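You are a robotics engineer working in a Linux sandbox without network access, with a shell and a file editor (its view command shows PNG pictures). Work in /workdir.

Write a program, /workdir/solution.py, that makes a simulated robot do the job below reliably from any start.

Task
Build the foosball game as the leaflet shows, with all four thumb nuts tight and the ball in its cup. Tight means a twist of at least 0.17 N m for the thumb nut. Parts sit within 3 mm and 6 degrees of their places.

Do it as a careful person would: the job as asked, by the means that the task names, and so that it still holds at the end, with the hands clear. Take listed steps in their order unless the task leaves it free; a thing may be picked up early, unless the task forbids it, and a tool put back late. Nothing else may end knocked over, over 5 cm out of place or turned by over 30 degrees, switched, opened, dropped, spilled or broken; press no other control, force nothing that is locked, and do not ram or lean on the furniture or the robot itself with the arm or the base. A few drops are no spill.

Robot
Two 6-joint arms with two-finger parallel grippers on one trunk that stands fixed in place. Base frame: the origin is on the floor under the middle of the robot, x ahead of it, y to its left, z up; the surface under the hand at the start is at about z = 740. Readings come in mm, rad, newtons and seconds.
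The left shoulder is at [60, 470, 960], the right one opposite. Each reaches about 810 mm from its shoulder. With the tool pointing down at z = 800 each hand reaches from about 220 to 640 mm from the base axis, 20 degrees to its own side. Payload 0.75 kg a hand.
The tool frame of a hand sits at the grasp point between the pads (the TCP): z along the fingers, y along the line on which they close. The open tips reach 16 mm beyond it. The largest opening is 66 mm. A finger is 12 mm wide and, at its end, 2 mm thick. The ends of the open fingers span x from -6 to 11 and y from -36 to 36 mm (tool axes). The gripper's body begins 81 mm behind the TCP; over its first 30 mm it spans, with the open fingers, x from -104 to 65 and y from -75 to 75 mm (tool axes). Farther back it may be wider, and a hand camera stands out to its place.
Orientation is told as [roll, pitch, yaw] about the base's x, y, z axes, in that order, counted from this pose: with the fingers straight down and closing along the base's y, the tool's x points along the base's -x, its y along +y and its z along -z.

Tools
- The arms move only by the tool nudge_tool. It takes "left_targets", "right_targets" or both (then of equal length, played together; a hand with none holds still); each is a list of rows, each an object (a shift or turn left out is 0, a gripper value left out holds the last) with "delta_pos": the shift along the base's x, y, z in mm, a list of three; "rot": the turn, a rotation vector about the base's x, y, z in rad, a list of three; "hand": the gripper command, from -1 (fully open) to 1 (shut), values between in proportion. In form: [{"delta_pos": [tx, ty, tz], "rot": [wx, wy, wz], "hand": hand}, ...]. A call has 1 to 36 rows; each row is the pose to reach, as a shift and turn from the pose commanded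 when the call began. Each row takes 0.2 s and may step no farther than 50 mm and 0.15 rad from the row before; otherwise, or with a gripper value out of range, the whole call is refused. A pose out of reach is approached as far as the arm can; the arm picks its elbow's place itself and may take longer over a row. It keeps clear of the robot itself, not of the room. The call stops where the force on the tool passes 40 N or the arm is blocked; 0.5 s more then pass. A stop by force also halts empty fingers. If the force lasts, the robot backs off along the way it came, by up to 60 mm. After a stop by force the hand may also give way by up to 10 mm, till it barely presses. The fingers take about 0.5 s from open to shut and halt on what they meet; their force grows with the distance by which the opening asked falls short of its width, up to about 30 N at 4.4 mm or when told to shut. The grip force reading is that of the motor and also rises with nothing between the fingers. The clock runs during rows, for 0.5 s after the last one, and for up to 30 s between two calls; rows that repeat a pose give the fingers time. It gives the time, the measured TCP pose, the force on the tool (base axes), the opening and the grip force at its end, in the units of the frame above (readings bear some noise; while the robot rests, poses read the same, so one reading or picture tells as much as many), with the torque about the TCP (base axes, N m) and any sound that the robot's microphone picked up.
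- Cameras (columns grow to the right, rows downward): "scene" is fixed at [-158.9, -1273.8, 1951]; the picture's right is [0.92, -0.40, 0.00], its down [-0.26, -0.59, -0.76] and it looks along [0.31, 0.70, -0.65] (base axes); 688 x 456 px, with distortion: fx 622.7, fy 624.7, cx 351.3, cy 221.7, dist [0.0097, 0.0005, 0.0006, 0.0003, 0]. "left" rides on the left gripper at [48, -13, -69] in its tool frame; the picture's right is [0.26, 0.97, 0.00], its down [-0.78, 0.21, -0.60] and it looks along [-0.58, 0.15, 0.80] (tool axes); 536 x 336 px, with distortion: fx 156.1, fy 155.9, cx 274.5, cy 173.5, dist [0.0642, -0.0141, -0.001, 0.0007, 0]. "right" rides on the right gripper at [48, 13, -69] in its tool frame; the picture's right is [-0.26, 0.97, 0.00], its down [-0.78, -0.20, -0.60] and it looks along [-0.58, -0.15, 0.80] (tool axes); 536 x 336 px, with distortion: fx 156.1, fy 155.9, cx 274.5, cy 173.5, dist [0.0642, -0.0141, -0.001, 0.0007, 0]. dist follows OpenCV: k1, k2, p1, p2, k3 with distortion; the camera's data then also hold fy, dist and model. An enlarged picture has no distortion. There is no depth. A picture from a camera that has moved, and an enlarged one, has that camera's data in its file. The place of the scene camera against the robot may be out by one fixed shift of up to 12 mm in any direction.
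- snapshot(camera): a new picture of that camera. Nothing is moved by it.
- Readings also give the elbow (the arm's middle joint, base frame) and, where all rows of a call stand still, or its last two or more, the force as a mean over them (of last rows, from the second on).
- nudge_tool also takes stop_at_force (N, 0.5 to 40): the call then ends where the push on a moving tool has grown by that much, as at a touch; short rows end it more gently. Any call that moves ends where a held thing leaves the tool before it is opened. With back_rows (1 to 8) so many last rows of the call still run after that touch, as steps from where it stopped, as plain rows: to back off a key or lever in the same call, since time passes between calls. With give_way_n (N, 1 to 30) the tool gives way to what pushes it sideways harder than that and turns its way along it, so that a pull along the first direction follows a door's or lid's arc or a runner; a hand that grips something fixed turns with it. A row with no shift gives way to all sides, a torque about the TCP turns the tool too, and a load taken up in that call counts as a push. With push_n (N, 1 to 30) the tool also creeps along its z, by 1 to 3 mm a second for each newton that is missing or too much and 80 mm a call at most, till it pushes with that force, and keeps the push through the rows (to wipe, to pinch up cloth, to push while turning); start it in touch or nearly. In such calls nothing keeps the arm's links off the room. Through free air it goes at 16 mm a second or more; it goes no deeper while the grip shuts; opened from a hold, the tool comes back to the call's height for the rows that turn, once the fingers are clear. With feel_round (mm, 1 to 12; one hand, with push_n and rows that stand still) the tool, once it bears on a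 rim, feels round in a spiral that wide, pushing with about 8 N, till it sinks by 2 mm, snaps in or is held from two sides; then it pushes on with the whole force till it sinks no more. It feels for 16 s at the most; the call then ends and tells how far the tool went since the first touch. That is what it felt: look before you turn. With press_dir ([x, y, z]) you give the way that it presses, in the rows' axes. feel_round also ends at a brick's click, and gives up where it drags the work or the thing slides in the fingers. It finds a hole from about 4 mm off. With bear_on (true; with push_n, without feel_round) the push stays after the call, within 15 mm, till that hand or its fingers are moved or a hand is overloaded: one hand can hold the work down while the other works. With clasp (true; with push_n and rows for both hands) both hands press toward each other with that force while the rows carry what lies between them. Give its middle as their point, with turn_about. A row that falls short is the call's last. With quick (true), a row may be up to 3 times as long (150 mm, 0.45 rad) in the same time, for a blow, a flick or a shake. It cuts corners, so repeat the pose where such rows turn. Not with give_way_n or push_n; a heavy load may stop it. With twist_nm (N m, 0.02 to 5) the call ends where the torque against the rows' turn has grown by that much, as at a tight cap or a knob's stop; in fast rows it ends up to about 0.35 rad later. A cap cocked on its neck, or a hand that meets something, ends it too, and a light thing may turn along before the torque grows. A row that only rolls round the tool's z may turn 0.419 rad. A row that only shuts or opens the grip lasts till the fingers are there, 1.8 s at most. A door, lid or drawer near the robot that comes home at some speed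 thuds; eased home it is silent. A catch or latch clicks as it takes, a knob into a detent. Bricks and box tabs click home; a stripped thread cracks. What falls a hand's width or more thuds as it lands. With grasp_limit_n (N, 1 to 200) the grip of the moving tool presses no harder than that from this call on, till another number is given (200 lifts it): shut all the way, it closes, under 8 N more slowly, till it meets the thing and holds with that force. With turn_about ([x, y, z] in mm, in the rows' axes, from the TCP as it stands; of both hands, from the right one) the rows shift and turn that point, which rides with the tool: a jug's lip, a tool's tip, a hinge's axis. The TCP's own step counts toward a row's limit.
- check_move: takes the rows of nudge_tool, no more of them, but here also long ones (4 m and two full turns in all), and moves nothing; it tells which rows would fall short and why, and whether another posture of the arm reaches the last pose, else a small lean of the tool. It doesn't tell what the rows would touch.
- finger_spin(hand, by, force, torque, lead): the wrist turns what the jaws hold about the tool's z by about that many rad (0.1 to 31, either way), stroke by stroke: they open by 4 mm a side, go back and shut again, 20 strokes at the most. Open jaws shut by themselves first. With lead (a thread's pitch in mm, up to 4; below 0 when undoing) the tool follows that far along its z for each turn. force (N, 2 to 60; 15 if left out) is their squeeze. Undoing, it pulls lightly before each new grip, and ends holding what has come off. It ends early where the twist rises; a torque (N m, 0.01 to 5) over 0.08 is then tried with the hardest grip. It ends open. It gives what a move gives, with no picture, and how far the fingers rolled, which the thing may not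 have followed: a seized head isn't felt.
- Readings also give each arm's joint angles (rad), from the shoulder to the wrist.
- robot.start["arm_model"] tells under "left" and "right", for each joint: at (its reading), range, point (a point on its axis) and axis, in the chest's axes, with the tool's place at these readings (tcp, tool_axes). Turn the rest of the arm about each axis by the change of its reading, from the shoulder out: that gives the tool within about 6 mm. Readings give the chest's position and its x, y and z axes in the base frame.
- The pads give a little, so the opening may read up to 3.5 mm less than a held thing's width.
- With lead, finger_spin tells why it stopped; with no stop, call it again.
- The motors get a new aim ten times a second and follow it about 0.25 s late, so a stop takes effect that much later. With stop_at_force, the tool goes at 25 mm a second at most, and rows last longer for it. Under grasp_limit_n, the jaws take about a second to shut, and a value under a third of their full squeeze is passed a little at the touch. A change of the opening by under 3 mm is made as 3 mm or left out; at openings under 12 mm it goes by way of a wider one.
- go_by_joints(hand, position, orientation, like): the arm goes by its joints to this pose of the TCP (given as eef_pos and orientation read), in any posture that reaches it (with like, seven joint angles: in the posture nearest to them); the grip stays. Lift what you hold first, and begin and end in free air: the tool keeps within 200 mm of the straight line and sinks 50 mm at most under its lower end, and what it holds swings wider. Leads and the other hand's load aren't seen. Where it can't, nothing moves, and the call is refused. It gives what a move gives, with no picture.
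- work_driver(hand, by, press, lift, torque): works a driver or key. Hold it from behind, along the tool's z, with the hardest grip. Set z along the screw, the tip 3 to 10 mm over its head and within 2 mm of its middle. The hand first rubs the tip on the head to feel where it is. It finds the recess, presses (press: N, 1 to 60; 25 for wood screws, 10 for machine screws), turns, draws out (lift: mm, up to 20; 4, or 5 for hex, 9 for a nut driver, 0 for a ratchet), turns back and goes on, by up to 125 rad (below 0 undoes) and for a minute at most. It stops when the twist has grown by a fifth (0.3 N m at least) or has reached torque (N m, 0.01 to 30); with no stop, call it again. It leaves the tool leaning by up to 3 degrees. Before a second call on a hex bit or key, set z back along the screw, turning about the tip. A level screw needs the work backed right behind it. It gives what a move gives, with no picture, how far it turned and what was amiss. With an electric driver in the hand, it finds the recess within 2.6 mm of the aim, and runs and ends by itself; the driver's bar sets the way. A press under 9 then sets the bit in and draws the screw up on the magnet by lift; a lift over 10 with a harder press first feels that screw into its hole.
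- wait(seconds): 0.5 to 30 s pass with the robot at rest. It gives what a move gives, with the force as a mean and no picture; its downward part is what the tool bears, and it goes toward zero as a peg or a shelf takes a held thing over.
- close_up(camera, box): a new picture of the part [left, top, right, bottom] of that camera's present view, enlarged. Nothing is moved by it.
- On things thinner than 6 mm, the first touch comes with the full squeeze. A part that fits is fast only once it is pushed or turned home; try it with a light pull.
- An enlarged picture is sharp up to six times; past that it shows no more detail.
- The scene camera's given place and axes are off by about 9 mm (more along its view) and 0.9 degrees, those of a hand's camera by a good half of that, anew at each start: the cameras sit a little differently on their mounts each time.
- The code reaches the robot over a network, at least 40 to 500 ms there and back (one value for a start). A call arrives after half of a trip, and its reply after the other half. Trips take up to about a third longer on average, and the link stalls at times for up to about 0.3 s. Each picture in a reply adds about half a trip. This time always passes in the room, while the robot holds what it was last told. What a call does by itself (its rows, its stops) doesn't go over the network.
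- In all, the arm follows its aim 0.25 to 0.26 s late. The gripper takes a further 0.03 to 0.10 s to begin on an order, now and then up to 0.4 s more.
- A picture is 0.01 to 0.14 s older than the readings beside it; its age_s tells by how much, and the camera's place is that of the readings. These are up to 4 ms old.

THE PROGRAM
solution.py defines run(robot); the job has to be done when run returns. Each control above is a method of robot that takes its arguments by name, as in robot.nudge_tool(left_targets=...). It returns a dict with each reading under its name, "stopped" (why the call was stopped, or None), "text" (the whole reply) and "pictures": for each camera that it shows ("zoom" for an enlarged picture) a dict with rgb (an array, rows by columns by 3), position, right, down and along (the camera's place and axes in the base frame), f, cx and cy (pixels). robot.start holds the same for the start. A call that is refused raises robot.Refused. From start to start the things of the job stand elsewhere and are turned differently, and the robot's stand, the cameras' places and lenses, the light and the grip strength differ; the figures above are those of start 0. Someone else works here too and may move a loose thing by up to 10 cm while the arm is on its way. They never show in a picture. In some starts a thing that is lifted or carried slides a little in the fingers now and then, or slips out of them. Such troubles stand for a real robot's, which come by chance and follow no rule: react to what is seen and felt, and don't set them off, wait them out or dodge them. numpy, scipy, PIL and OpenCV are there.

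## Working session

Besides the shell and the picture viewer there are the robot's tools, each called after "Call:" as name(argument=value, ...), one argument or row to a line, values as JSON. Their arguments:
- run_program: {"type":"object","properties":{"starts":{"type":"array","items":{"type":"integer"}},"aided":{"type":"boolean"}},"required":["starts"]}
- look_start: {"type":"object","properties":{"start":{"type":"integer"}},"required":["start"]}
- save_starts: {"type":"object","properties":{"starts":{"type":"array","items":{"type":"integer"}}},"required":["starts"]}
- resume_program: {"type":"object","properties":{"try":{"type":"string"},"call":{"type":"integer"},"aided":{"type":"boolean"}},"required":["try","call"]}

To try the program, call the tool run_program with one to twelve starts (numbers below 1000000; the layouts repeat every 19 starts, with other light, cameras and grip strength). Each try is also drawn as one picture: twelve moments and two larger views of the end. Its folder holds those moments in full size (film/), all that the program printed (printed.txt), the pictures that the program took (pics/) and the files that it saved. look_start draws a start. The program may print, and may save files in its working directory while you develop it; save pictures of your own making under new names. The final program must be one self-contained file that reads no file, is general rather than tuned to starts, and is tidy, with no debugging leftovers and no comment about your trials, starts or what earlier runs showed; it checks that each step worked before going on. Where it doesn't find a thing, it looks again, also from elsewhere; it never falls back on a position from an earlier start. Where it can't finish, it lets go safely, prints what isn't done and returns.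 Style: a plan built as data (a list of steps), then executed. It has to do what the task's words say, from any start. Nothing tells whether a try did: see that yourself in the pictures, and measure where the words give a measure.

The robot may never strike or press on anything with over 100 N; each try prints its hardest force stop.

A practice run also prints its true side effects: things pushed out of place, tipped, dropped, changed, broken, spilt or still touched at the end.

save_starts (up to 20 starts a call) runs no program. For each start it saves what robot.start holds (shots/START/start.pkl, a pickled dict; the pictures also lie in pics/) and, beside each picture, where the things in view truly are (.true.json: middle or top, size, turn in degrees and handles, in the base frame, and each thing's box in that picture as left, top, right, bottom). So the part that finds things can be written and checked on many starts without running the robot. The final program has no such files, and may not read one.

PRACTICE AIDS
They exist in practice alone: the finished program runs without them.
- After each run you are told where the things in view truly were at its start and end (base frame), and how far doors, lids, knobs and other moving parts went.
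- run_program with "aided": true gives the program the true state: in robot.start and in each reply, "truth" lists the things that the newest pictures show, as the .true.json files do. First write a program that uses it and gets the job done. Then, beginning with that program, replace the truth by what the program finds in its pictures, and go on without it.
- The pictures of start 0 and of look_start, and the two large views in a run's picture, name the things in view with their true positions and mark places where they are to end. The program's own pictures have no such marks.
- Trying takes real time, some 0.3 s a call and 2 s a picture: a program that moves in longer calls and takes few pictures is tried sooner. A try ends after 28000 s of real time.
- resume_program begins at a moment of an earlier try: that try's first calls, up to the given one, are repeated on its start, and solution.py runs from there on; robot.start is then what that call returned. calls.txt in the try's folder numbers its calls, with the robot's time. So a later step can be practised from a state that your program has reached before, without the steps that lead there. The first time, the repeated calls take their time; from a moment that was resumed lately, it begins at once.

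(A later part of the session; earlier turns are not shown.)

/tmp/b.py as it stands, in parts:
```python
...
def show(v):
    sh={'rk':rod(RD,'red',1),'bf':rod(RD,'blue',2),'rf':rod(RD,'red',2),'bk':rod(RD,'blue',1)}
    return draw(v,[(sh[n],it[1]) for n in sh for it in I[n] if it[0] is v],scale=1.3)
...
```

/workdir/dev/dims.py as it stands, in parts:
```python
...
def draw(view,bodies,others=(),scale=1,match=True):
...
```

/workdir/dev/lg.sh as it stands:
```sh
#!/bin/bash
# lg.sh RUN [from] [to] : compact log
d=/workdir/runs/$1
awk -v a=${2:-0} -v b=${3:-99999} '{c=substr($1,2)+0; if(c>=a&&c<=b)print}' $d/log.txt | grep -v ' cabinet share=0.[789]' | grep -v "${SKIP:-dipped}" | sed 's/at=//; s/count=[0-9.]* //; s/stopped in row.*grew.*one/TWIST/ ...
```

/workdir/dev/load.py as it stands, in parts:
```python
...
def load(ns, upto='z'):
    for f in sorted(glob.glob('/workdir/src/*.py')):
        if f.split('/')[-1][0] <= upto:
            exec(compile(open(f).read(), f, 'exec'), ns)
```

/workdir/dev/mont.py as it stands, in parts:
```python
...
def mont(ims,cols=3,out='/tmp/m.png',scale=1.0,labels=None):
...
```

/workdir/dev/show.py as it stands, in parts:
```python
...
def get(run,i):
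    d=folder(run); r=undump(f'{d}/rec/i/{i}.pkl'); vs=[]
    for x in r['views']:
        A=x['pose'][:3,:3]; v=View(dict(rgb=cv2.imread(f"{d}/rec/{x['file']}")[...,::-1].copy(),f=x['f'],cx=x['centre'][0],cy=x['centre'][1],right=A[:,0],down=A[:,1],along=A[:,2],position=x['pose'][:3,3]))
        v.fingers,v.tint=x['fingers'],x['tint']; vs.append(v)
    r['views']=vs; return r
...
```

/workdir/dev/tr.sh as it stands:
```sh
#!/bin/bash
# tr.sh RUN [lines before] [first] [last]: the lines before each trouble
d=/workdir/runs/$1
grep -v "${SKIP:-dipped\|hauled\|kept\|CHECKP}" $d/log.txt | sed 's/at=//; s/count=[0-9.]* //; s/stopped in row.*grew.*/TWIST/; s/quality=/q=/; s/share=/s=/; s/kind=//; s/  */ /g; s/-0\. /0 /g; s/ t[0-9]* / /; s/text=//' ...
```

View /tmp/m.png

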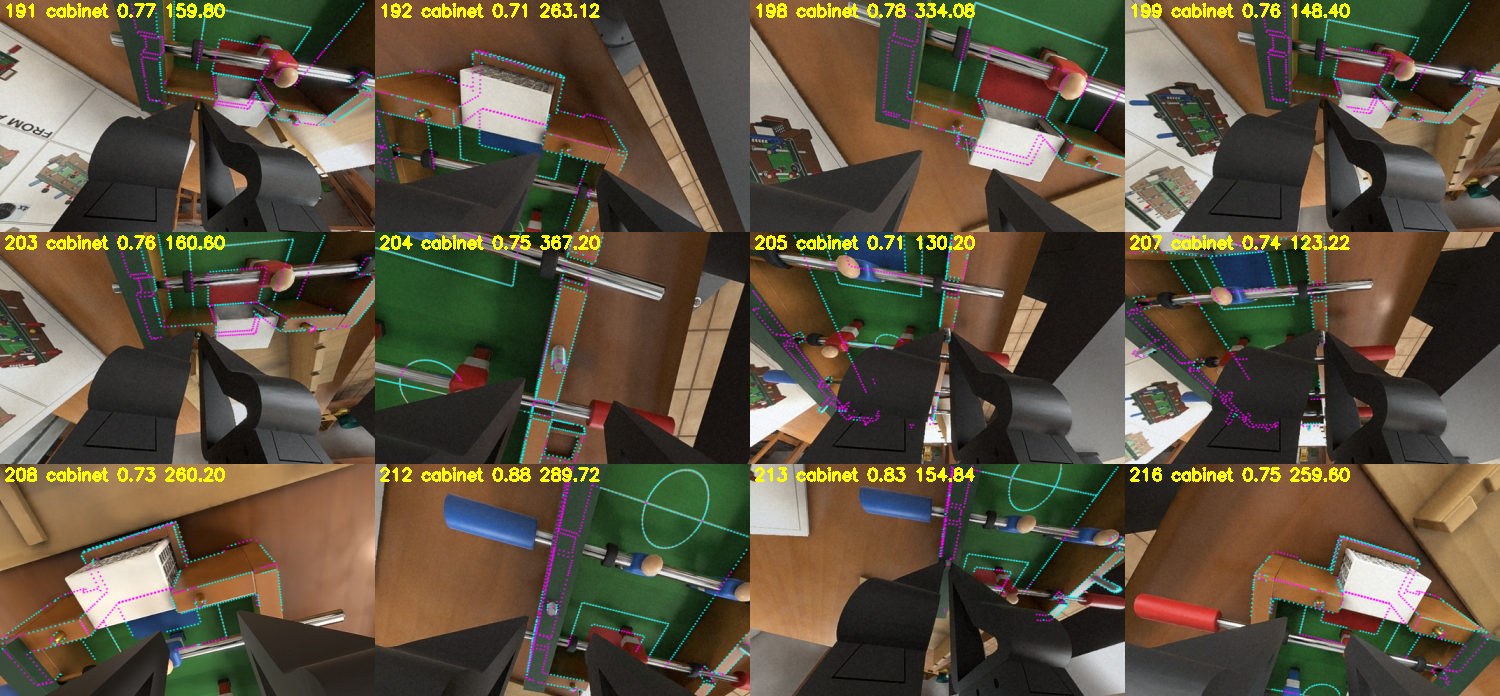

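```bash
cd /workdir && grep -h "leaflet" runs/042_start*/log.txt | head -12; ls runs/042_start11 | head -30; grep -i -h "leaflet" runs/042_start11/*.txt | cut -c1-300 | head; python3 - <<'E'
import json,glob
for s in (11,13,3,5,7,1):
    f=glob.glob(f'/workdir/shots/{s}/pics/*scene.true.json')[0]
    T=json.load(open(f)); T=T['things'] if isinstance(T,dict) else T
    print(s,[(t['name'],t['centre'],t.get('yaw'),t.get('size')) for t in T if 'leaf' in t['name'] or 'cabinet' in t['name']])
E
```

```text
c61 t102 found kind=leaflet quality=0.71 pose=(677.4,38.8,742.3|1 t0)
c61 t92 found kind=leaflet quality=0.62 pose=(652.1,76.7,741.8|1 t0)
c61 t118 found kind=leaflet quality=0.58 pose=(684.5,-34.9,742.2|5 t0)
c61 t109 found kind=leaflet quality=0.58 pose=(637.3,-70.7,743.3|-11 t0)
c61 t101 found kind=leaflet quality=0.65 pose=(754.6,-143.3,742.1|-3 t0)
c61 t108 found kind=leaflet quality=0.71 pose=(690.3,-63.9,740.8|1 t0)
c61 t103 found kind=leaflet quality=0.60 pose=(746.8,107.3,741.9|-2 t0)
c61 t102 found kind=leaflet quality=0.65 pose=(622.0,45.5,742.1|-7 t0)
calls.txt
ck1111.pkl
ck114.pkl
ck1280.pkl
ck1434.pkl
ck1630.pkl
ck1688.pkl
ck314.pkl
ck358.pkl
ck398.pkl
ck436.pkl
ck475.pkl
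ck544.pkl
ck62.pkl
ck946.pkl
film
film.png
log.txt
pics
printed.txt
rec
solution.py
c61 t92 found kind=leaflet quality=0.62 pose=(652.1,76.7,741.8|1 t0)
11 [('foosball cabinet', [451.0, 25.0, 791.0], -177.0, [348.0, 197.0, 103.0])]
13 [('foosball cabinet', [466.0, -43.0, 791.0], -172.0, [348.0, 197.0, 103.0])]
3 [('foosball cabinet', [470.0, -64.0, 791.0], 7.0, [348.0, 197.0, 103.0])]
5 [('foosball cabinet', [546.0, 20.0, 791.0], -178.0, [348.0, 197.0, 103.0])]
7 [('foosball cabinet', [420.0, -17.0, 791.0], -90.0, [348.0, 197.0, 103.0])]
1 [('foosball cabinet', [466.0, 2.0, 791.0], -16.0, [348.0, 197.0, 103.0])]
```

```bash
cd /workdir && python3 dev/show.py 042_start11 203n,209n,210n,211n,212n,213n,214n,215n,217n,221n,231n,232n,233n 0.55; cat dev/show.py
```

```text
"""show.py RUN ids [scale]: draws recorded fits"""
import sys,glob; sys.path.insert(0,'/workdir/dev')
from harness import *
globals().update({k:v for k,v in F.__dict__.items() if not k.startswith('__')})
exec(open('/workdir/dev/draw.py').read())
def folder(run): return '/workdir/runs/'+run
def get(run,i):
    d=folder(run); r=undump(f'{d}/rec/i/{i}.pkl'); vs=[]
    for x in r['views']:
        A=x['pose'][:3,:3]; v=View(dict(rgb=cv2.imread(f"{d}/rec/{x['file']}")[...,::-1].copy(),f=x['f'],cx=x['centre'][0],cy=x['centre'][1],right=A[:,0],down=A[:,1],along=A[:,2],position=x['pose'][:3,3]))
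        v.fingers,v.tint=x['fingers'],x['tint']; vs.append(v)
    r['views']=vs; return r
if __name__=='__main__':
    ims=[];labels=[]
    for a in sys.argv[2].split(','):
        run=sys.argv[1]
        if ':' in a: run,a=a.split(':')
        only=a.endswith('n'); plain=a.endswith('p'); a=a.rstrip('np')
        for i in range(int(a.split('-')[0]),int(a.split('-')[-1])+1):
            r=get(run,i)
            for v in r['views'][:1 if only else 9]:
                ims.append(draw(v,[] if plain else r['bodies'])); labels.append('%d %s '%(i,r['tag'])+' '.join(fmt(x) for x in r['info'].values()))
    sc=float(sys.argv[3]) if len(sys.argv)>3 else 0.75
    mont(ims,cols=max(1,min(len(ims),int(1650/536/sc))),scale=sc,labels=labels)
```

View /tmp/m.png

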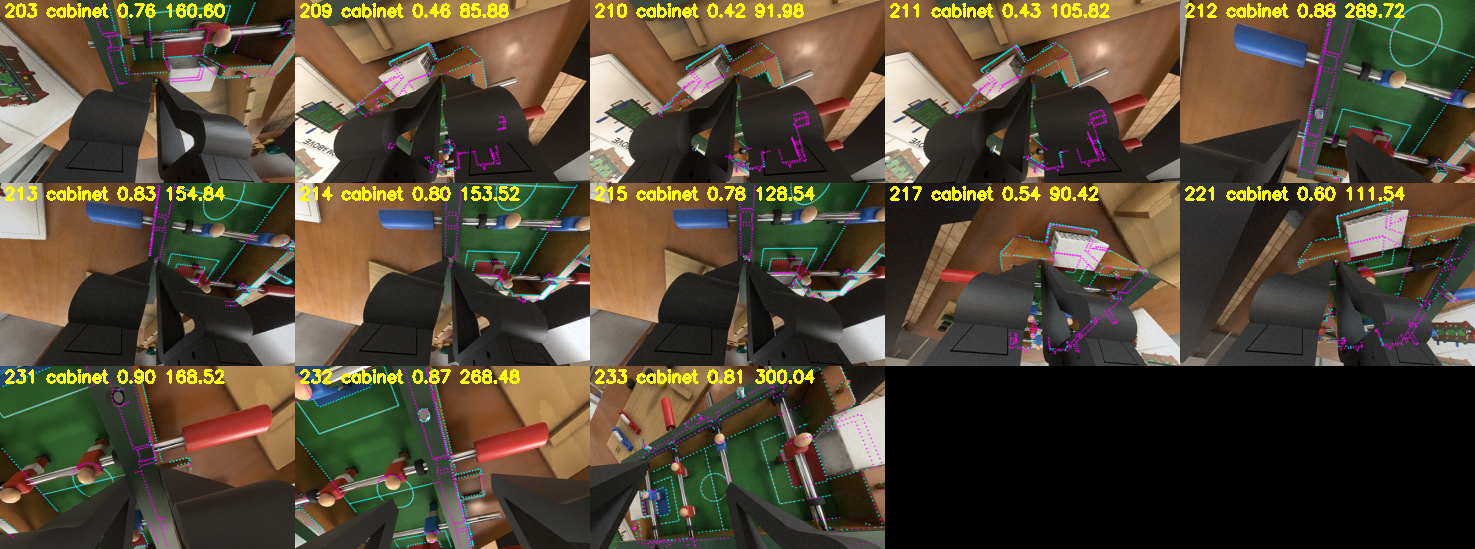

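```bash
cd /workdir && cat > /tmp/v.py <<'E'
import sys; sys.argv=['x']; exec(open('/workdir/dev/show.py').read().split("if __name__")[0])
ims=[];labels=[]
for i,k in ((212,1),(216,1),(221,0),(227,1),(229,1),(232,1),(233,1),(233,0),(207,0)):
    r=get('042_start11',i); v=r['views'][min(k,len(r['views'])-1)]; cab=r['bodies'][0][1]
    B=[(s.kind.shape,cab@s.seat) for s in PLAN if s.kind in RODS.values() or s.title=='rail on the plain side']
    ims.append(draw(v,B)); labels.append(str(i))
mont(ims,cols=3,scale=1.0,labels=labels)
E
python3 /tmp/v.py
```

```text
(no output)
```

View /tmp/m.png

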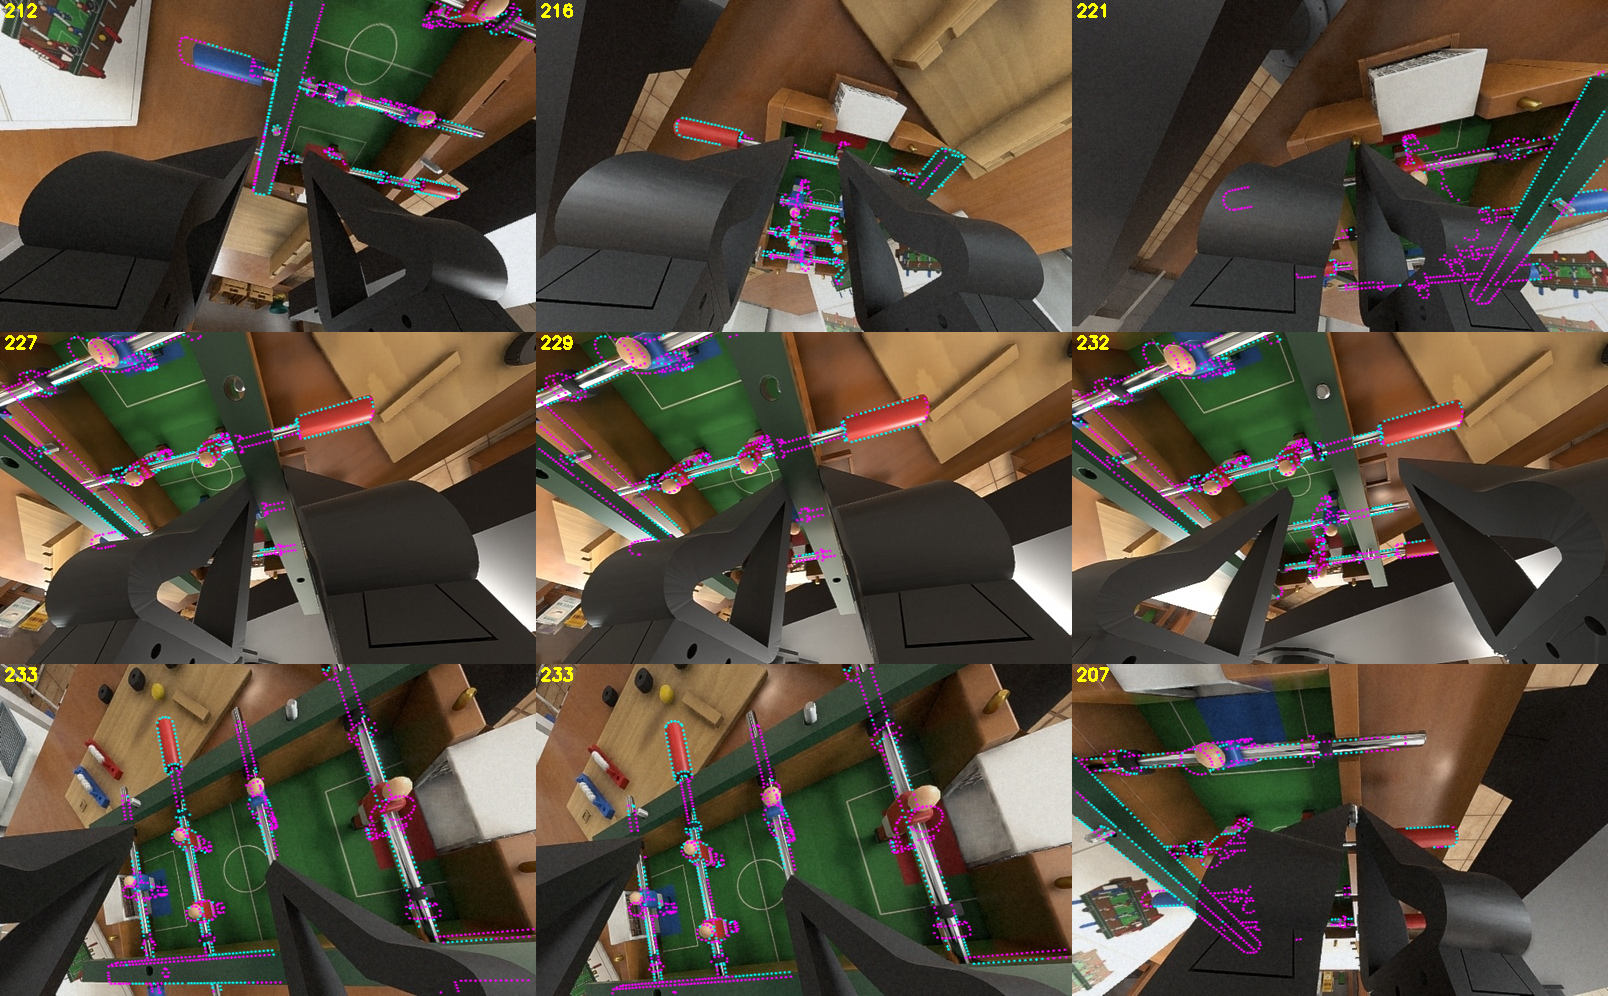

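```bash
cd /workdir && sed -n '899,926p' runs/042_start11/calls.txt | cut -c1-200; SKIP=zzz dev/lg.sh 042_start11 899 925 | cut -c1-150; ls runs/042_start11/pics | awk -F_ '$1+0>=0' | tail -2; python3 dev/show.py 042_start11 222p,223p,224p,225p,226p 0.6
```

```text
899 1265.2 s close_up
900 1267.6 s nudge_tool
901 1268.6 s nudge_tool
902 1270.0 s nudge_tool
903 1274.2 s nudge_tool
904 1278.0 s nudge_tool
905 1278.1 s close_up
906 1279.5 s nudge_tool
907 1279.6 s close_up
908 1284.5 s nudge_tool
909 1284.6 s close_up
910 1286.5 s nudge_tool
911 1286.5 s close_up
912 1286.7 s close_up
913 1287.8 s nudge_tool
914 1288.8 s nudge_tool
915 1290.8 s nudge_tool
916 1292.8 s nudge_tool
917 1294.1 s nudge_tool
918 1295.1 s nudge_tool
919 1296.7 s nudge_tool
920 1296.8 s close_up
921 1296.9 s close_up
922 1299.7 s nudge_tool
923 1299.7 s close_up
924 1299.8 s close_up
925 1301.5 s nudge_tool
926 1301.5 s close_up
c899 t1265 #221 cabinet s=0.60 (392.6,56.7,740.6|-28 t0)
c899 t1265 series total=15.22 series=[]
c907 t1280 #222 kept rail q=0.95 (398.9,-171.7,756.1|-176 t0)
c907 t1280 #223 kept ball q=0.82 (317.0,-219.3,754.2|-12 t4)
c907 t1280 leg arm=right cost=0.85 last=True start=(422.2,-170.1,771.0|4 t0) end=(375.4,-23.9,837.0|-28 t0)
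c912 t1286 #224 rail s=0.87 weakest=0.81 (398.7,-172.9,756.6|-176 t5)
c915 t1291 dipped miss=[ 0.06 0.31 -0.2 -0.95 3.26 -0.77] joints=[ 0.25 0.43 -0.67 0.35 0.45 0.22] side=[1, 1, 1, 1, -1, 1] bias=[ 0.25 0.24 -1.09 0.0
c915 t1291 close in miss=[-0.8 -3.39 0.46]
c916 t1293 dipped miss=[ 0.21 -0.12 -0.02 0.3 -0.42 -0.89] joints=[-0.09 -0.04 0.28 0.06 -0.47 -0.08] side=[1, 1, 1, 1, -1, 1] bias=[ 0.08 -0.05 -0.63
c916 t1293 close in miss=[0.3 0.3 0.92]
c918 t1295 shut opening=17.00 miss=[ 0.02 0.23 0.08 -0.85 0.05 0.04]
c921 t1297 #225 rail s=0.80 weakest=0.76 (398.2,-173.1,784.6|-176 t6)
c924 t1300 #226 rail s=0.67 weakest=0.63 (351.1,-14.8,864.1|152 t1)
998_scene.json
998_scene.png
```

View /tmp/m.png

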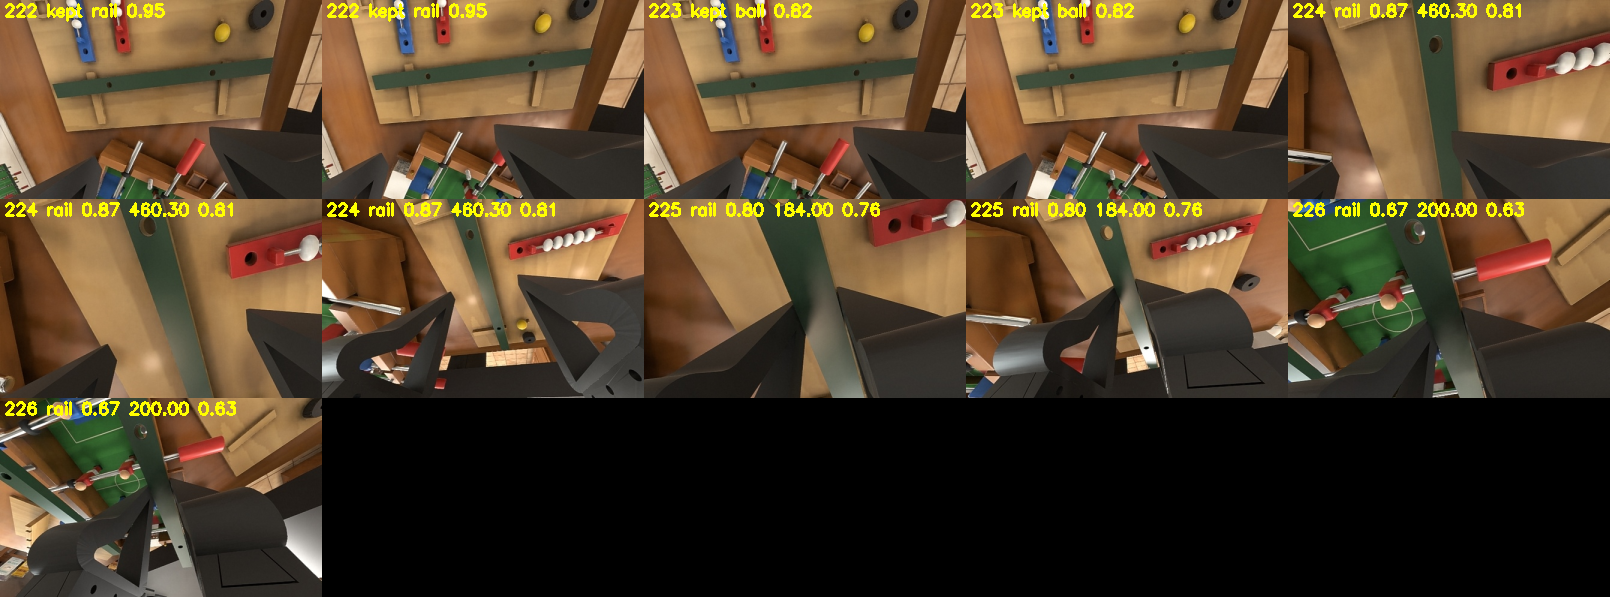

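```bash
cd /workdir && for s in 1 3 5 7 27 29; do echo "== $s: $(grep -c ' pull ' runs/042_start$s/log.txt) pulls; $(tail -1 runs/042_start$s/printed.txt)"; grep -h " trouble \| slid \| creep " runs/042_start$s/log.txt | sed 's/ t[0-9]* / /; s/text=//; s/creep=//; s/#[0-9]* //' | cut -c1-70 | tr '\n' ';'; echo; done; dev/tr.sh 042_start5 7 | cut -c1-150; SKIP=hauled dev/tr.sh 042_start27 5 | cut -c1-150
```

```text
== 1: 32 pulls; calls 1582 t 2391 cpu 322
c433 trouble the left arm was stopped: stopped in row 5 (left hand): t;c1102 trouble the thumb nut is not where it was;c1323 trouble the cabinet is not where it was;c1523 creep [ 2.89  0.16 -0.15];c1536 slid left=-2.89;c1538 slid left=-3.03;c1540 slid left=-2.99;c1542 slid left=-2.96;c1544 slid left=-2.49;c1546 slid left=-2.45;c1548 slid left=-2.39;c1550 slid left=-2.35;c1552 slid left=-2.13;c1554 slid left=-2.19;c1556 slid left=-2.07;c1558 slid left=-1.88;c1565 creep [0.71 0.1  0.2 ];c1569 creep [ 1.08 -0.09  0.13];c1573 creep [-0.59  0.1  -0.05];c1577 creep [-0.46  0.15  0.18];
== 3: 19 pulls; calls 1393 t 1918 cpu 228
c405 trouble the red forward rod is not in its seat;c1346 creep [1.38 0.02 0.33];c1350 creep [ 0.23 -0.19  0.07];c1354 creep [-2.03  0.11  0.2 ];c1366 slid left=2.03;c1368 slid left=1.93;c1370 slid left=1.99;c1372 slid left=1.95;c1374 slid left=1.03;c1376 slid left=0.96;c1378 slid left=-0.049;c1384 creep [0.19 0.48 0.13];c1388 creep [-0.27  0.19  0.04];
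== 5: 27 pulls; calls 1626 t 2477 cpu 380
c244 trouble the left hand is not near its aim;c1557 creep [ 2.14  0.03 -0.34];c1568 slid left=-2.14;c1570 slid left=-2.17;c1572 slid left=-2.12;c1574 slid left=-2.12;c1576 slid left=-0.30;c1582 creep [-0.13  0.68 -0.15];c1586 creep [0.6  0.27 0.04];c1590 creep [ 0.53 -0.39  0.15];c1594 creep [ 2.92 -0.37  0.13];c1607 slid left=-2.92;c1609 slid left=-2.72;c1611 slid left=-2.27;c1613 slid left=-0.96;c1615 slid left=0.49;c1621 creep [-0.82  0.44  0.13];
== 7: 3 pulls; calls 1315 t 1753 cpu 202
c1191 creep [2.27 0.43 0.13];c1204 slid left=-2.27;c1206 slid left=-2.24;c1208 slid left=-2.22;c1210 slid left=-2.20;c1212 slid left=-1.81;c1214 slid left=-1.39;c1216 slid left=0.47;c1222 creep [-1.52  1.03  0.16];c1226 creep [2.61 0.63 0.42];c1238 slid left=-2.61;c1240 slid left=-2.65;c1242 slid left=-2.69;c1244 slid left=-2.64;c1246 slid left=-1.86;c1248 slid left=-1.55;c1250 slid left=2.38;c1252 slid left=3.48;c1254 slid left=3.61;c1256 slid left=2.77;c1258 slid left=1.84;c1260 slid left=0.67;c1266 creep [-0.22  0.4   0.23];c1270 creep [-2.49 -0.27  0.05];c1282 slid left=2.49;c1284 slid left=2.39;c1286 slid left=2.50;c1288 slid left=2.45;c1290 slid left=2.35;c1292 slid left=2.08;c1294 slid left=1.99;c1296 slid left=1.10;c1298 slid left=0.90;c1300 slid left=-0.55;c1306 creep [0.64 0.11 0.1 ];c1310 creep [ 0.58 -0.18  0.14];
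== 27: 8 pulls; calls 1399 t 2052 cpu 213
c298 trouble the red forward rod is not in its seat;c437 trouble the blue keeper rod can't be seated as it is held;c1280 creep [2.31 0.6  0.35];c1292 slid left=-2.31;c1294 slid left=-2.30;c1296 slid left=-2.30;c1298 slid left=-2.27;c1300 slid left=-2.30;c1302 slid left=-2.28;c1304 slid left=-2.22;c1306 slid left=-2.19;c1308 slid left=-2.18;c1310 slid left=-2.10;c1312 slid left=-2.09;c1314 slid left=2.80;c1321 creep [-2.78  0.92  0.29];c1334 slid left=2.78;c1336 slid left=2.75;c1338 slid left=2.72;c1340 slid left=2.70;c1342 slid left=2.22;c1344 slid left=-0.17;c1350 creep [0.56 0.9  0.43];c1354 creep [0.36 0.66 0.03];c1359 creep [-1.    0.35  0.25];c1363 creep [-1.78  0.01  0.02];c1376 slid left=1.78;c1378 slid left=1.81;c1380 slid left=1.91;c1382 slid left=1.85;c1384 slid left=1.85;c1386 slid left=1.45;c1388 slid left=-0.27;c1394 creep [0.51 0.18 0.05];
== 29: 20 pulls; calls 1499 t 2064 cpu 442
c336 trouble the red keeper rod is not in its seat;c429 trouble the red forward rod is not in its seat;c559 trouble the blue keeper rod is not in its seat;c1454 creep [ 3.11 -0.11  0.1 ];c1466 slid left=-3.11;c1468 slid left=-3.13;c1470 slid left=-2.27;c1472 slid left=-1.09;c1474 slid left=-0.86;c1476 slid left=-0.064;c1482 creep [-0.06  0.16  0.24];c1486 creep [-0.4  -0.09  0.2 ];c1490 creep [0.8  0.52 0.16];c1494 creep [0.79 0.42 0.15];
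c239 #80 goal s=0.95 weakest=0.95 (596.3,102.6,830.9|7 t1)
c239 #81 cabinet s=0.82 (449.7,82.0,740.1|-172 t0)
c240 dip aim=[0. 0. 0.] tried=[-2.62 0.48 -0.02] height=1.79
c241 peck height=-1.45 offset=[-1.77 -0.08 -0.01]
c243 #82 goal s=0.94 weakest=0.93 (598.0,103.2,820.1|7 t0)
c243 #83 cabinet s=0.82 (449.7,82.1,740.1|-172 t0)
c243 seen height=-1.97 offset=[-1.96 0.31 -0.01]
c244 trouble the left hand is not near its aim
--
c287 seen height=-3.17 offset=[2.38 0.08 0.01]
c294 #101 cabinet s=0.83 (385.7,-73.5,740.1|-64 t0)
c298 #102 cabinet s=0.86 (386.1,-73.9,740.0|-64 t0)
c298 #103 red forward rod s=0.72 weakest=0.65 (404.2,-104.5,814.6|26 t10)
c298 seated miss=[[2.9, -0.1, 0.4], [2.9, -0.8, 1.5]]
c298 trouble the red forward rod is not in its seat
--
c429 close in miss=[ 0.47 0.58 -0.23]
c431 shut opening=6.70 miss=[ 0.06 -0.2 -0.22 1.05 -0.3 -0.74]
c434 #142 blue keeper rod s=0.80 weakest=0.81 (396.3,187.1,823.8|178 t10)
c437 #143 blue keeper rod s=0.63 weakest=0.60 (396.1,-139.2,842.7|-173 t28)
c437 #144 cabinet s=0.78 (368.3,-34.3,740.4|-76 t0)
c437 trouble the blue keeper rod can't be seated as it is held
--
```

```bash
cd /workdir && grep -h TRUTH runs/03[89]_*/log.txt runs/04*/log.txt | sed 's/.*off=//' | tr ';' '\n' | sed 's/^ //' | grep -v " rod \|^$" | sort | uniq -c | sort -rn | head -20; sed -n '120,247p' src/e_vision.py
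```

```text
      7 goal at the red end [0, 0, -1] t180
      6 goal at the red end [1, 2, -1] t0
      6 goal at the blue end [0, 2, -1] t0
      5 ball in its cup [2, 0, 0] t13
      5 ball in its cup [1, 1, 0] t78
      5 ball in its cup [1, -1, 0] t10
      5 ball in its cup [0, -2, 0] t102
      5 ball in its cup [0, -1, 0] t3
      5 ball in its cup [-1, 1, 0] t13
      4 goal at the red end [0, -1, -1] t180
      4 ball in its cup [1, -1, 0] t32
      4 ball in its cup [-2, -1, 0] t53
      3 rail on the plain side [0, -6, 0] t0
      3 ball in its cup [0, 1, 0] t26
      2 rail on the plain side [0, -7, 0] t0
      2 rail on the plain side [-1, 0, 0] t180
      2 goal at the red end [303, 2, -1] t0
      2 goal at the red end [-1, 1, -1] t180
      2 ball in its cup [0, 1, 0] t72
      2 ball in its cup [0, 0, 0] t26
        self.leeway = np.hypot(1.2, 0.25 * view.f / depth[keep])
        bore = (material[1:, keep] == MATERIAL["bore"]).any(0)
        self.line, self.plain = kind[keep] == LINE, ((contrast[keep] <= 0.3) | bore) & (kind[keep] != LINE)
        change = np.where(self.line[:, None], LOOKS[MATERIAL["white"]] - LOOKS[MATERIAL["pitch"]], change[keep])
        contrast = np.maximum(np.linalg.norm(change, axis=1), 1e-6)
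        self.direction = change / contrast[:, None]
        self.expected = np.select([self.plain, self.line], [0.12, np.clip(self.width / 5, 0.1, 0.5)], 0.45 * contrast)
        mirroring = (kind == SIDE) & (material[1:] == MATERIAL["steel"]).any(0)
        self.weight = np.select([bore, mirroring[keep], self.plain], [1.0, 0.12, 0.3], 1.0)

    def __len__(self):
        return len(self.points)

    def profiles(self, place, radius):
        """How much the picture looks like each edge, at whole pixels along its normal."""
        pixel = self.view.project(apply(place, self.points))[0]
        gap = np.where(self.line, np.maximum(1.8, self.width), 1.2)[:, None, None]
        centres = pixel[:, None] + np.arange(-radius, radius + 1)[:, None] * self.normal[:, None]
        along = (self.normal @ np.array([[0.0, -1.2], [1.2, 0.0]]))[:, None]
        before, here, after = (
            (self.view.sample(centres + side * gap * self.normal[:, None] + along)
             + self.view.sample(centres + side * gap * self.normal[:, None] - along)) / 2 for side in (-1, 0, 1))
        change = np.where(self.line[:, None, None], here - (before + after) / 2, after - before)
        response = np.einsum("nsk,nk->ns", change, self.direction)
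        response[self.plain] = np.linalg.norm(change[self.plain], axis=2) - 0.02
        return np.maximum(response / self.expected[:, None], 0) * self.view.shows(centres, 1)

    def slopes(self, place):
        """How far each point moves along its normal, in pixels, for each part of a twist."""
        view = self.view
        world = apply(place, self.points)
        pixel, depth = view.project(world)
        back = -(self.normal * (pixel - view.centre)).sum(1, keepdims=True)
        gradient = np.hstack([self.normal * view.f, back]) @ view.pose[:3, :3].T / depth[:, None]
        return np.hstack([np.cross(world - place[:3, 3], gradient), gradient])

    def matches(self, place, radius):
        """The offset of the best edge near each point, and its strength from 0 to 1."""
        profile = self.profiles(place, radius + 1)
        inner = profile[:, 1:-1]
        peak = (inner >= profile[:, :-2]) & (inner > profile[:, 2:])
        nearness = np.exp(-0.5 * (np.arange(-radius, radius + 1) / (0.8 * radius)) ** 2)
        best = (np.tanh(inner) * peak * nearness).argmax(1)
        rows = np.arange(len(best))
        low, top, high = (profile[rows, best + k] for k in range(3))
        fine = np.clip((high - low) / np.maximum(2 * (2 * top - low - high), 1e-6), -0.5, 0.5)
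        return best - radius + fine, np.clip(1.6 * top - 0.3, 0, 1) * peak[rows, best]


class Fit:
    """A fitted pose; `share` of its `count` expected edge points were found, and `weakest` in the worst view."""

    def __init__(self, place, share=0.0, count=0.0, weakest=0.0, information=None):
        self.pose, self.share, self.count, self.weakest = place, share, count, weakest
        self.information = np.zeros((6, 6)) if information is None else information


def search(outlines, place, root, offset):
    """The best node of a grid over the doubt that is left, and the doubt that remains after it."""
    slopes = np.vstack([o.slopes(place) for o in outlines]) @ root
    values, vectors = np.linalg.eigh(slopes.T @ slopes / len(slopes))
    sizes = np.sqrt(np.maximum(values, 1e-9))
    step = 1.5
    while np.prod(2 * np.floor(2.2 * sizes / step + 0.3) + 1) > 4000:
        step *= 1.15
    halves = np.floor(2.2 * sizes / step + 0.3)
    nodes = np.stack(np.meshgrid(*[np.arange(-h, h + 1) * step / s for h, s in zip(halves, sizes)]), -1).reshape(-1, 6)
    nodes = nodes[(nodes ** 2).sum(1) < 9] @ vectors.T
    radius = int(min(3 * norm(sizes) + step + 2, 110))
    profiles = np.vstack([np.minimum(o.profiles(place, radius), 1) * o.weight[:, None] for o in outlines])
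    profiles = maximum_filter1d(profiles, 2 * int(step * 0.6) + 1, axis=1)
    profiles = cv2.blur(profiles.astype(np.float32), (2 * int(step * 0.5) + 1, 1))
    index = np.clip(np.rint(nodes @ slopes.T).astype(int) + radius, 0, 2 * radius)
    score = profiles[np.arange(len(slopes)), index].mean(1) - 0.006 * ((nodes + offset) ** 2).sum(1)
    return root @ nodes[score.argmax()], root @ vectors * np.minimum(1, 0.7 * step / sizes), norm(np.minimum(sizes, step))


def slid(outlines, place, doubt):
    """The best-looking pose along a slender thing's length, on which most of its edges are silent."""
    size = math.sqrt(place[:3, 0] @ doubt[3:, 3:] @ place[:3, 0])

    def score(x):
        there = place @ pose(EX * x)
        return sum(np.minimum(o.profiles(there, 1).max(1), 1) @ o.weight for o in outlines) - 0.4 * (x / size) ** 2

    return place @ pose(EX * max(np.linspace(-3.5, 3.5, 2 * int(7 * min(size, 5)) + 3) * size, key=score))


def fit(views, shape, start, doubt, others=(), most=450):
    """Fits a shape to the edges in the views, from a start pose whose twist has the covariance `doubt`."""
    doubt = doubt + spread(0.01, 0.01)
    prior, first_root = np.linalg.inv(doubt), np.linalg.cholesky(doubt)
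    place, root = start, first_root
    views = [view for view in views if view.may_show(start[:3, 3], shape.reach)]

    def look(points):
        found = (Outline(view, shape, place, others, points) for view in views)
        return [o for o in found if len(o) >= 4]

    for _ in range(4):
        outlines = look(min(most, 220))
        if not outlines:
            return Fit(start)
        twist, root, left = search(outlines, place, root, np.linalg.solve(first_root, difference(place, start)))
        place = moved(place, twist)
        if left < 4.5:
            break
    for stage, (radius, scale) in enumerate(((5, 2.0), (4, 1.2), (3, 0.8), (3, 0.6))):
        if stage % 2 == 0:
            outlines = look(most)
            if not outlines:
                return Fit(start)
        if stage == 1 and shape.slender:
            place = slid(outlines, place, doubt)
        offset, strength = np.hstack([o.matches(place, radius) for o in outlines])
        slopes = np.vstack([o.slopes(place) for o in outlines])
        trust = np.hstack([o.weight for o in outlines])
        gain = min(1.0, 40 / max((trust * strength).sum(), 1)) / 0.5 ** 2
        twist, away = np.zeros(6), difference(place, start)
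        for _ in range(4):
            weight = gain * trust * strength / (1 + ((offset - slopes @ twist) / scale) ** 2)
            information = slopes.T @ (slopes * weight[:, None])
            twist = np.linalg.solve(information + prior, slopes.T @ (weight * offset) - prior @ away)
        place = moved(place, twist)
    found = strength * np.exp(-0.5 * ((offset - slopes @ twist) / np.hstack([o.leeway for o in outlines])) ** 2)
    parts = zip(np.split(found, np.cumsum([len(o) for o in outlines])), outlines)
    weakest = min((part @ o.weight + 3) / (o.weight.sum() + 3) for part, o in parts)
    return Fit(place, float(found @ trust / trust.sum()), float(trust.sum()), float(weakest), information)
```

```bash
cd /workdir && sed -n '95,232p' src/f_finding.py; cat dev/ed.py
```

```text
        mean, inside = (likeness + 0.04) / (seen + 0.1), self.signs[:most] > 0
        return mean[:, inside].mean(1) - 0.6 * mean[:, ~inside].mean(1)

    def guesses(self, colours, seeds, level, near):
        """The best scores with their poses, for a thing that rests at this level."""
        anchors = np.vstack([c.view.on_level(pixels, level + self.anchor[2]) for c, pixels in zip(colours, seeds)])
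        anchors = anchors[np.linalg.norm(anchors[:, :2] - near[0][:2], axis=1) < near[1]]
        anchors = anchors[np.unique(np.rint(anchors[:, :2] / self.step), axis=0, return_index=True)[1]]
        anchors, yaws = np.repeat(anchors, len(self.yaws), 0), np.tile(self.yaws, len(anchors))
        for most, keep in ((10, 4000), (24, 600), (None, 200)):
            scores = np.hstack([self.scores(colours, anchors[k:k + 20000], yaws[k:k + 20000], most)
                                for k in range(0, len(yaws) + 1, 20000)])
            best = np.argsort(-scores)[:keep]
            scores, anchors, yaws = scores[best], anchors[best], yaws[best]
        return [(score, flat_pose(*anchor, yaw) @ shifted(self.rest, -self.anchor))
                for score, anchor, yaw in zip(scores, anchors, yaws)]


UNSURE = [MATERIAL[name] for name in ("steel", "net", "hole", "bore", "brass", "skin")]


def scattered(points, count):
    """Some of the points, each as far as can be from those before it."""
    chosen, gaps = [0], np.full(len(points), np.inf)
    while len(chosen) < min(count, len(points)):
        gaps = np.minimum(gaps, np.linalg.norm(points - points[chosen[-1]], axis=1))
        chosen.append(gaps.argmax())
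    return points[chosen]


@functools.lru_cache(maxsize=None)
def patterns(kind):
    return [Pattern(kind, up) for up in kind.rests]


def likeness(colours, kind, place, others):
    """How well the colours in and round a thing's outline agree with this pose, up to 1.

    Every patch of the thing counts alike, however small it shows.
    """
    values, cells, spill = [np.zeros(0)], [np.zeros((0, 3))], 0.0
    for c in colours:
        (xs, ys), stride = c.patch(kind.shape, place, 6000)
        if min(len(xs), len(ys)) < 3:
            continue
        rays = c.view.rays(grid(xs, ys))
        distance, shown, _, owner = cast([(kind.shape, place)] + list(others), c.view.eye, rays)
        value, seen = c.at(grid(xs, ys), np.where(owner == 0, shown, kind.key))
        inside = seen & (owner == 0) & ~np.isin(shown, UNSURE)
        beside = distance_transform_edt((owner != 0).reshape(len(xs), -1)).ravel()
        beside = seen & (beside * stride > 1.5) & (beside < 5) & ((owner < 0) | (shown != kind.key))
        spill += value[beside].sum(dtype=float)
        points = apply(inverse(place), c.view.eye + rays[inside] * distance[inside, None])
        values.append(value[inside])
        cells.append(np.c_[np.rint(points[:, :2] / (kind.shape.reach / 4)), shown[inside] == kind.key])
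    values, cell = np.hstack(values), np.unique(np.vstack(cells), axis=0, return_inverse=True)[1].ravel()
    counts = np.bincount(cell)
    weights = np.minimum(counts, 25)
    return float(np.bincount(cell, values) / counts @ weights / (weights.sum() + 5) * len(values) / (len(values) + spill + 1))


def loose_doubt(kind, place, angle, shift, eye):
    """The doubt about a thing's pose: an angle in degrees, a shift in mm, and twice that toward the eye."""
    middle = apply(place, kind.shape.middle)
    return (spread(min(angle, 2.5 * shift / kind.shape.reach / DEG), shift, about=middle - place[:3, 3])
            + spread(0, (0, 0, 2 * shift), axes=swing(EZ, unit(eye - middle))) + kind.sway(place))


def in_sight(colours, kind, place):
    """The share of a thing that at least one of the views shows."""
    points = apply(place @ inverse(patterns(kind)[0].rest), patterns(kind)[0].points + patterns(kind)[0].anchor)
    return np.any([c.at(c.view.project(points)[0], 0)[1] for c in colours], axis=0).mean()


def supported(kind, place, known, eye):
    """From 1 down to 0 as a thing at this pose would hang in the air or be sunk in the ground."""
    relief, points = Relief(known), apply(place, kind.skin)
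    afloat = min(relief.gap(points, 8), points[:, 2].min() - TABLE - 20)
    sunk = -relief.gap(points, -16)
    return float(np.clip(1.5 - (max(afloat, sunk) - 0.03 * norm(eye - place[:3, 3])) / 10, 0, 1))


def judge(kind, colours, place, doubt, known):
    """Fits a thing to the views: how sure it is that it is there, and its pose."""
    found = fit([c.view for c in colours], kind.shape, place, doubt, known)
    quality = math.sqrt(found.share * likeness(colours, kind, found.pose, known))
    return quality * (supported(kind, found.pose, known, colours[0].view.eye) if known else 1.0), found.pose


def find(kind, colours, known, near, levels=(0, 14, 28)):
    """The best-looking thing of this kind that isn't among the known bodies: its quality and pose.

    `near` is a point and a radius.
    """
    seeds = [c.seeds(kind) for c in colours]
    guesses = [(score - 0.03 * (pattern is not patterns(kind)[0]), place) for pattern in patterns(kind)
               for level in ((0,) if kind.square else levels) for score, place in pattern.guesses(colours, seeds, TABLE + level, near)]
    guesses.sort(key=lambda guess: -guess[0])
    tried, best = [], (0.0, None)
    for score, place in guesses:
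        if len(tried) == (4 if kind.shape.reach > 100 else 10) or score < max(0.3, guesses[0][0] - 0.3 - 0.2 * (best[0] < 0.6)):
            break
        middle = apply(place, kind.shape.middle)
        there = [p for p in tried if norm(middle - apply(p, kind.shape.middle)) < 20]
        if len(there) > 3 or any(p[2, :3] @ place[2, :3] > 0.8 and (len(kind.twins) > 1 and p[2, 2] > 0.9 or p[:3, 0] @ place[:3, 0] > 0.7)
                                 for p in there):
            continue
        tried.append(place)
        best_placed = sorted(colours, key=lambda c: norm(c.view.eye - middle) - 1e3 * in_sight([c], kind, place))[:3]
        eye = best_placed[0].view.eye
        doubt = (spread((0.4, 0.4, 3), (12, 20, 2), place) if kind.square
                 else loose_doubt(kind, place, 8, 0.7 * patterns(kind)[0].step, eye))
        quality, place = judge(kind, best_placed, place, doubt, known)
        if len(colours) > 1 and quality > 0.4 and in_sight(best_placed[:1], kind, place) > 0.8:
            quality = max(quality, judge(kind, best_placed[:1], place, loose_doubt(kind, place, 2, 2, eye), known)[0])
        quality *= min(1.0, in_sight(colours, kind, place) / (0.4 if kind.square else 0.8))
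        if quality > best[0]:
            best = quality, place
    return best


def find_all(kinds, colours, known, near):
    """One thing for each kind of the list, as far as they show; the surest takes its pixels first."""
    kinds, known, things, offers = list(kinds), list(known), [], {}
    while kinds:
        offers = {kind: offers.get(kind) or find(kind, colours, known, near) for kind in set(kinds)}
        kind = max(offers, key=lambda k: offers[k][0])
        quality, place = offers[kind]
        if quality < 0.5:
            break
        things.append(Thing(kind, place))
        record("found", None, kind=kind, quality=quality, pose=place)
        kinds.remove(kind)
        known.append(things[-1].body)
        for c in colours:
            c.claim(*known[-1])
        offers = {other: offer for other, offer in offers.items() if other.key != kind.key}
    return things
def sub(f,a,b):
    import glob
    p=glob.glob('/workdir/src/'+f+'*.py')[0]; s=open(p).read(); assert s.count(a)==1,(f,a[:60],s.count(a)); open(p,'w').write(s.replace(a,b))
def between(f,a,b,new):
    import glob
    p=glob.glob('/workdir/src/'+f+'*.py')[0]; s=open(p).read(); assert s.count(a)==1,(f,a,s.count(a)); i=s.index(a); j=s.index(b,i+1) if b else len(s); open(p,'w').write(s[:i]+new+s[j:])
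```

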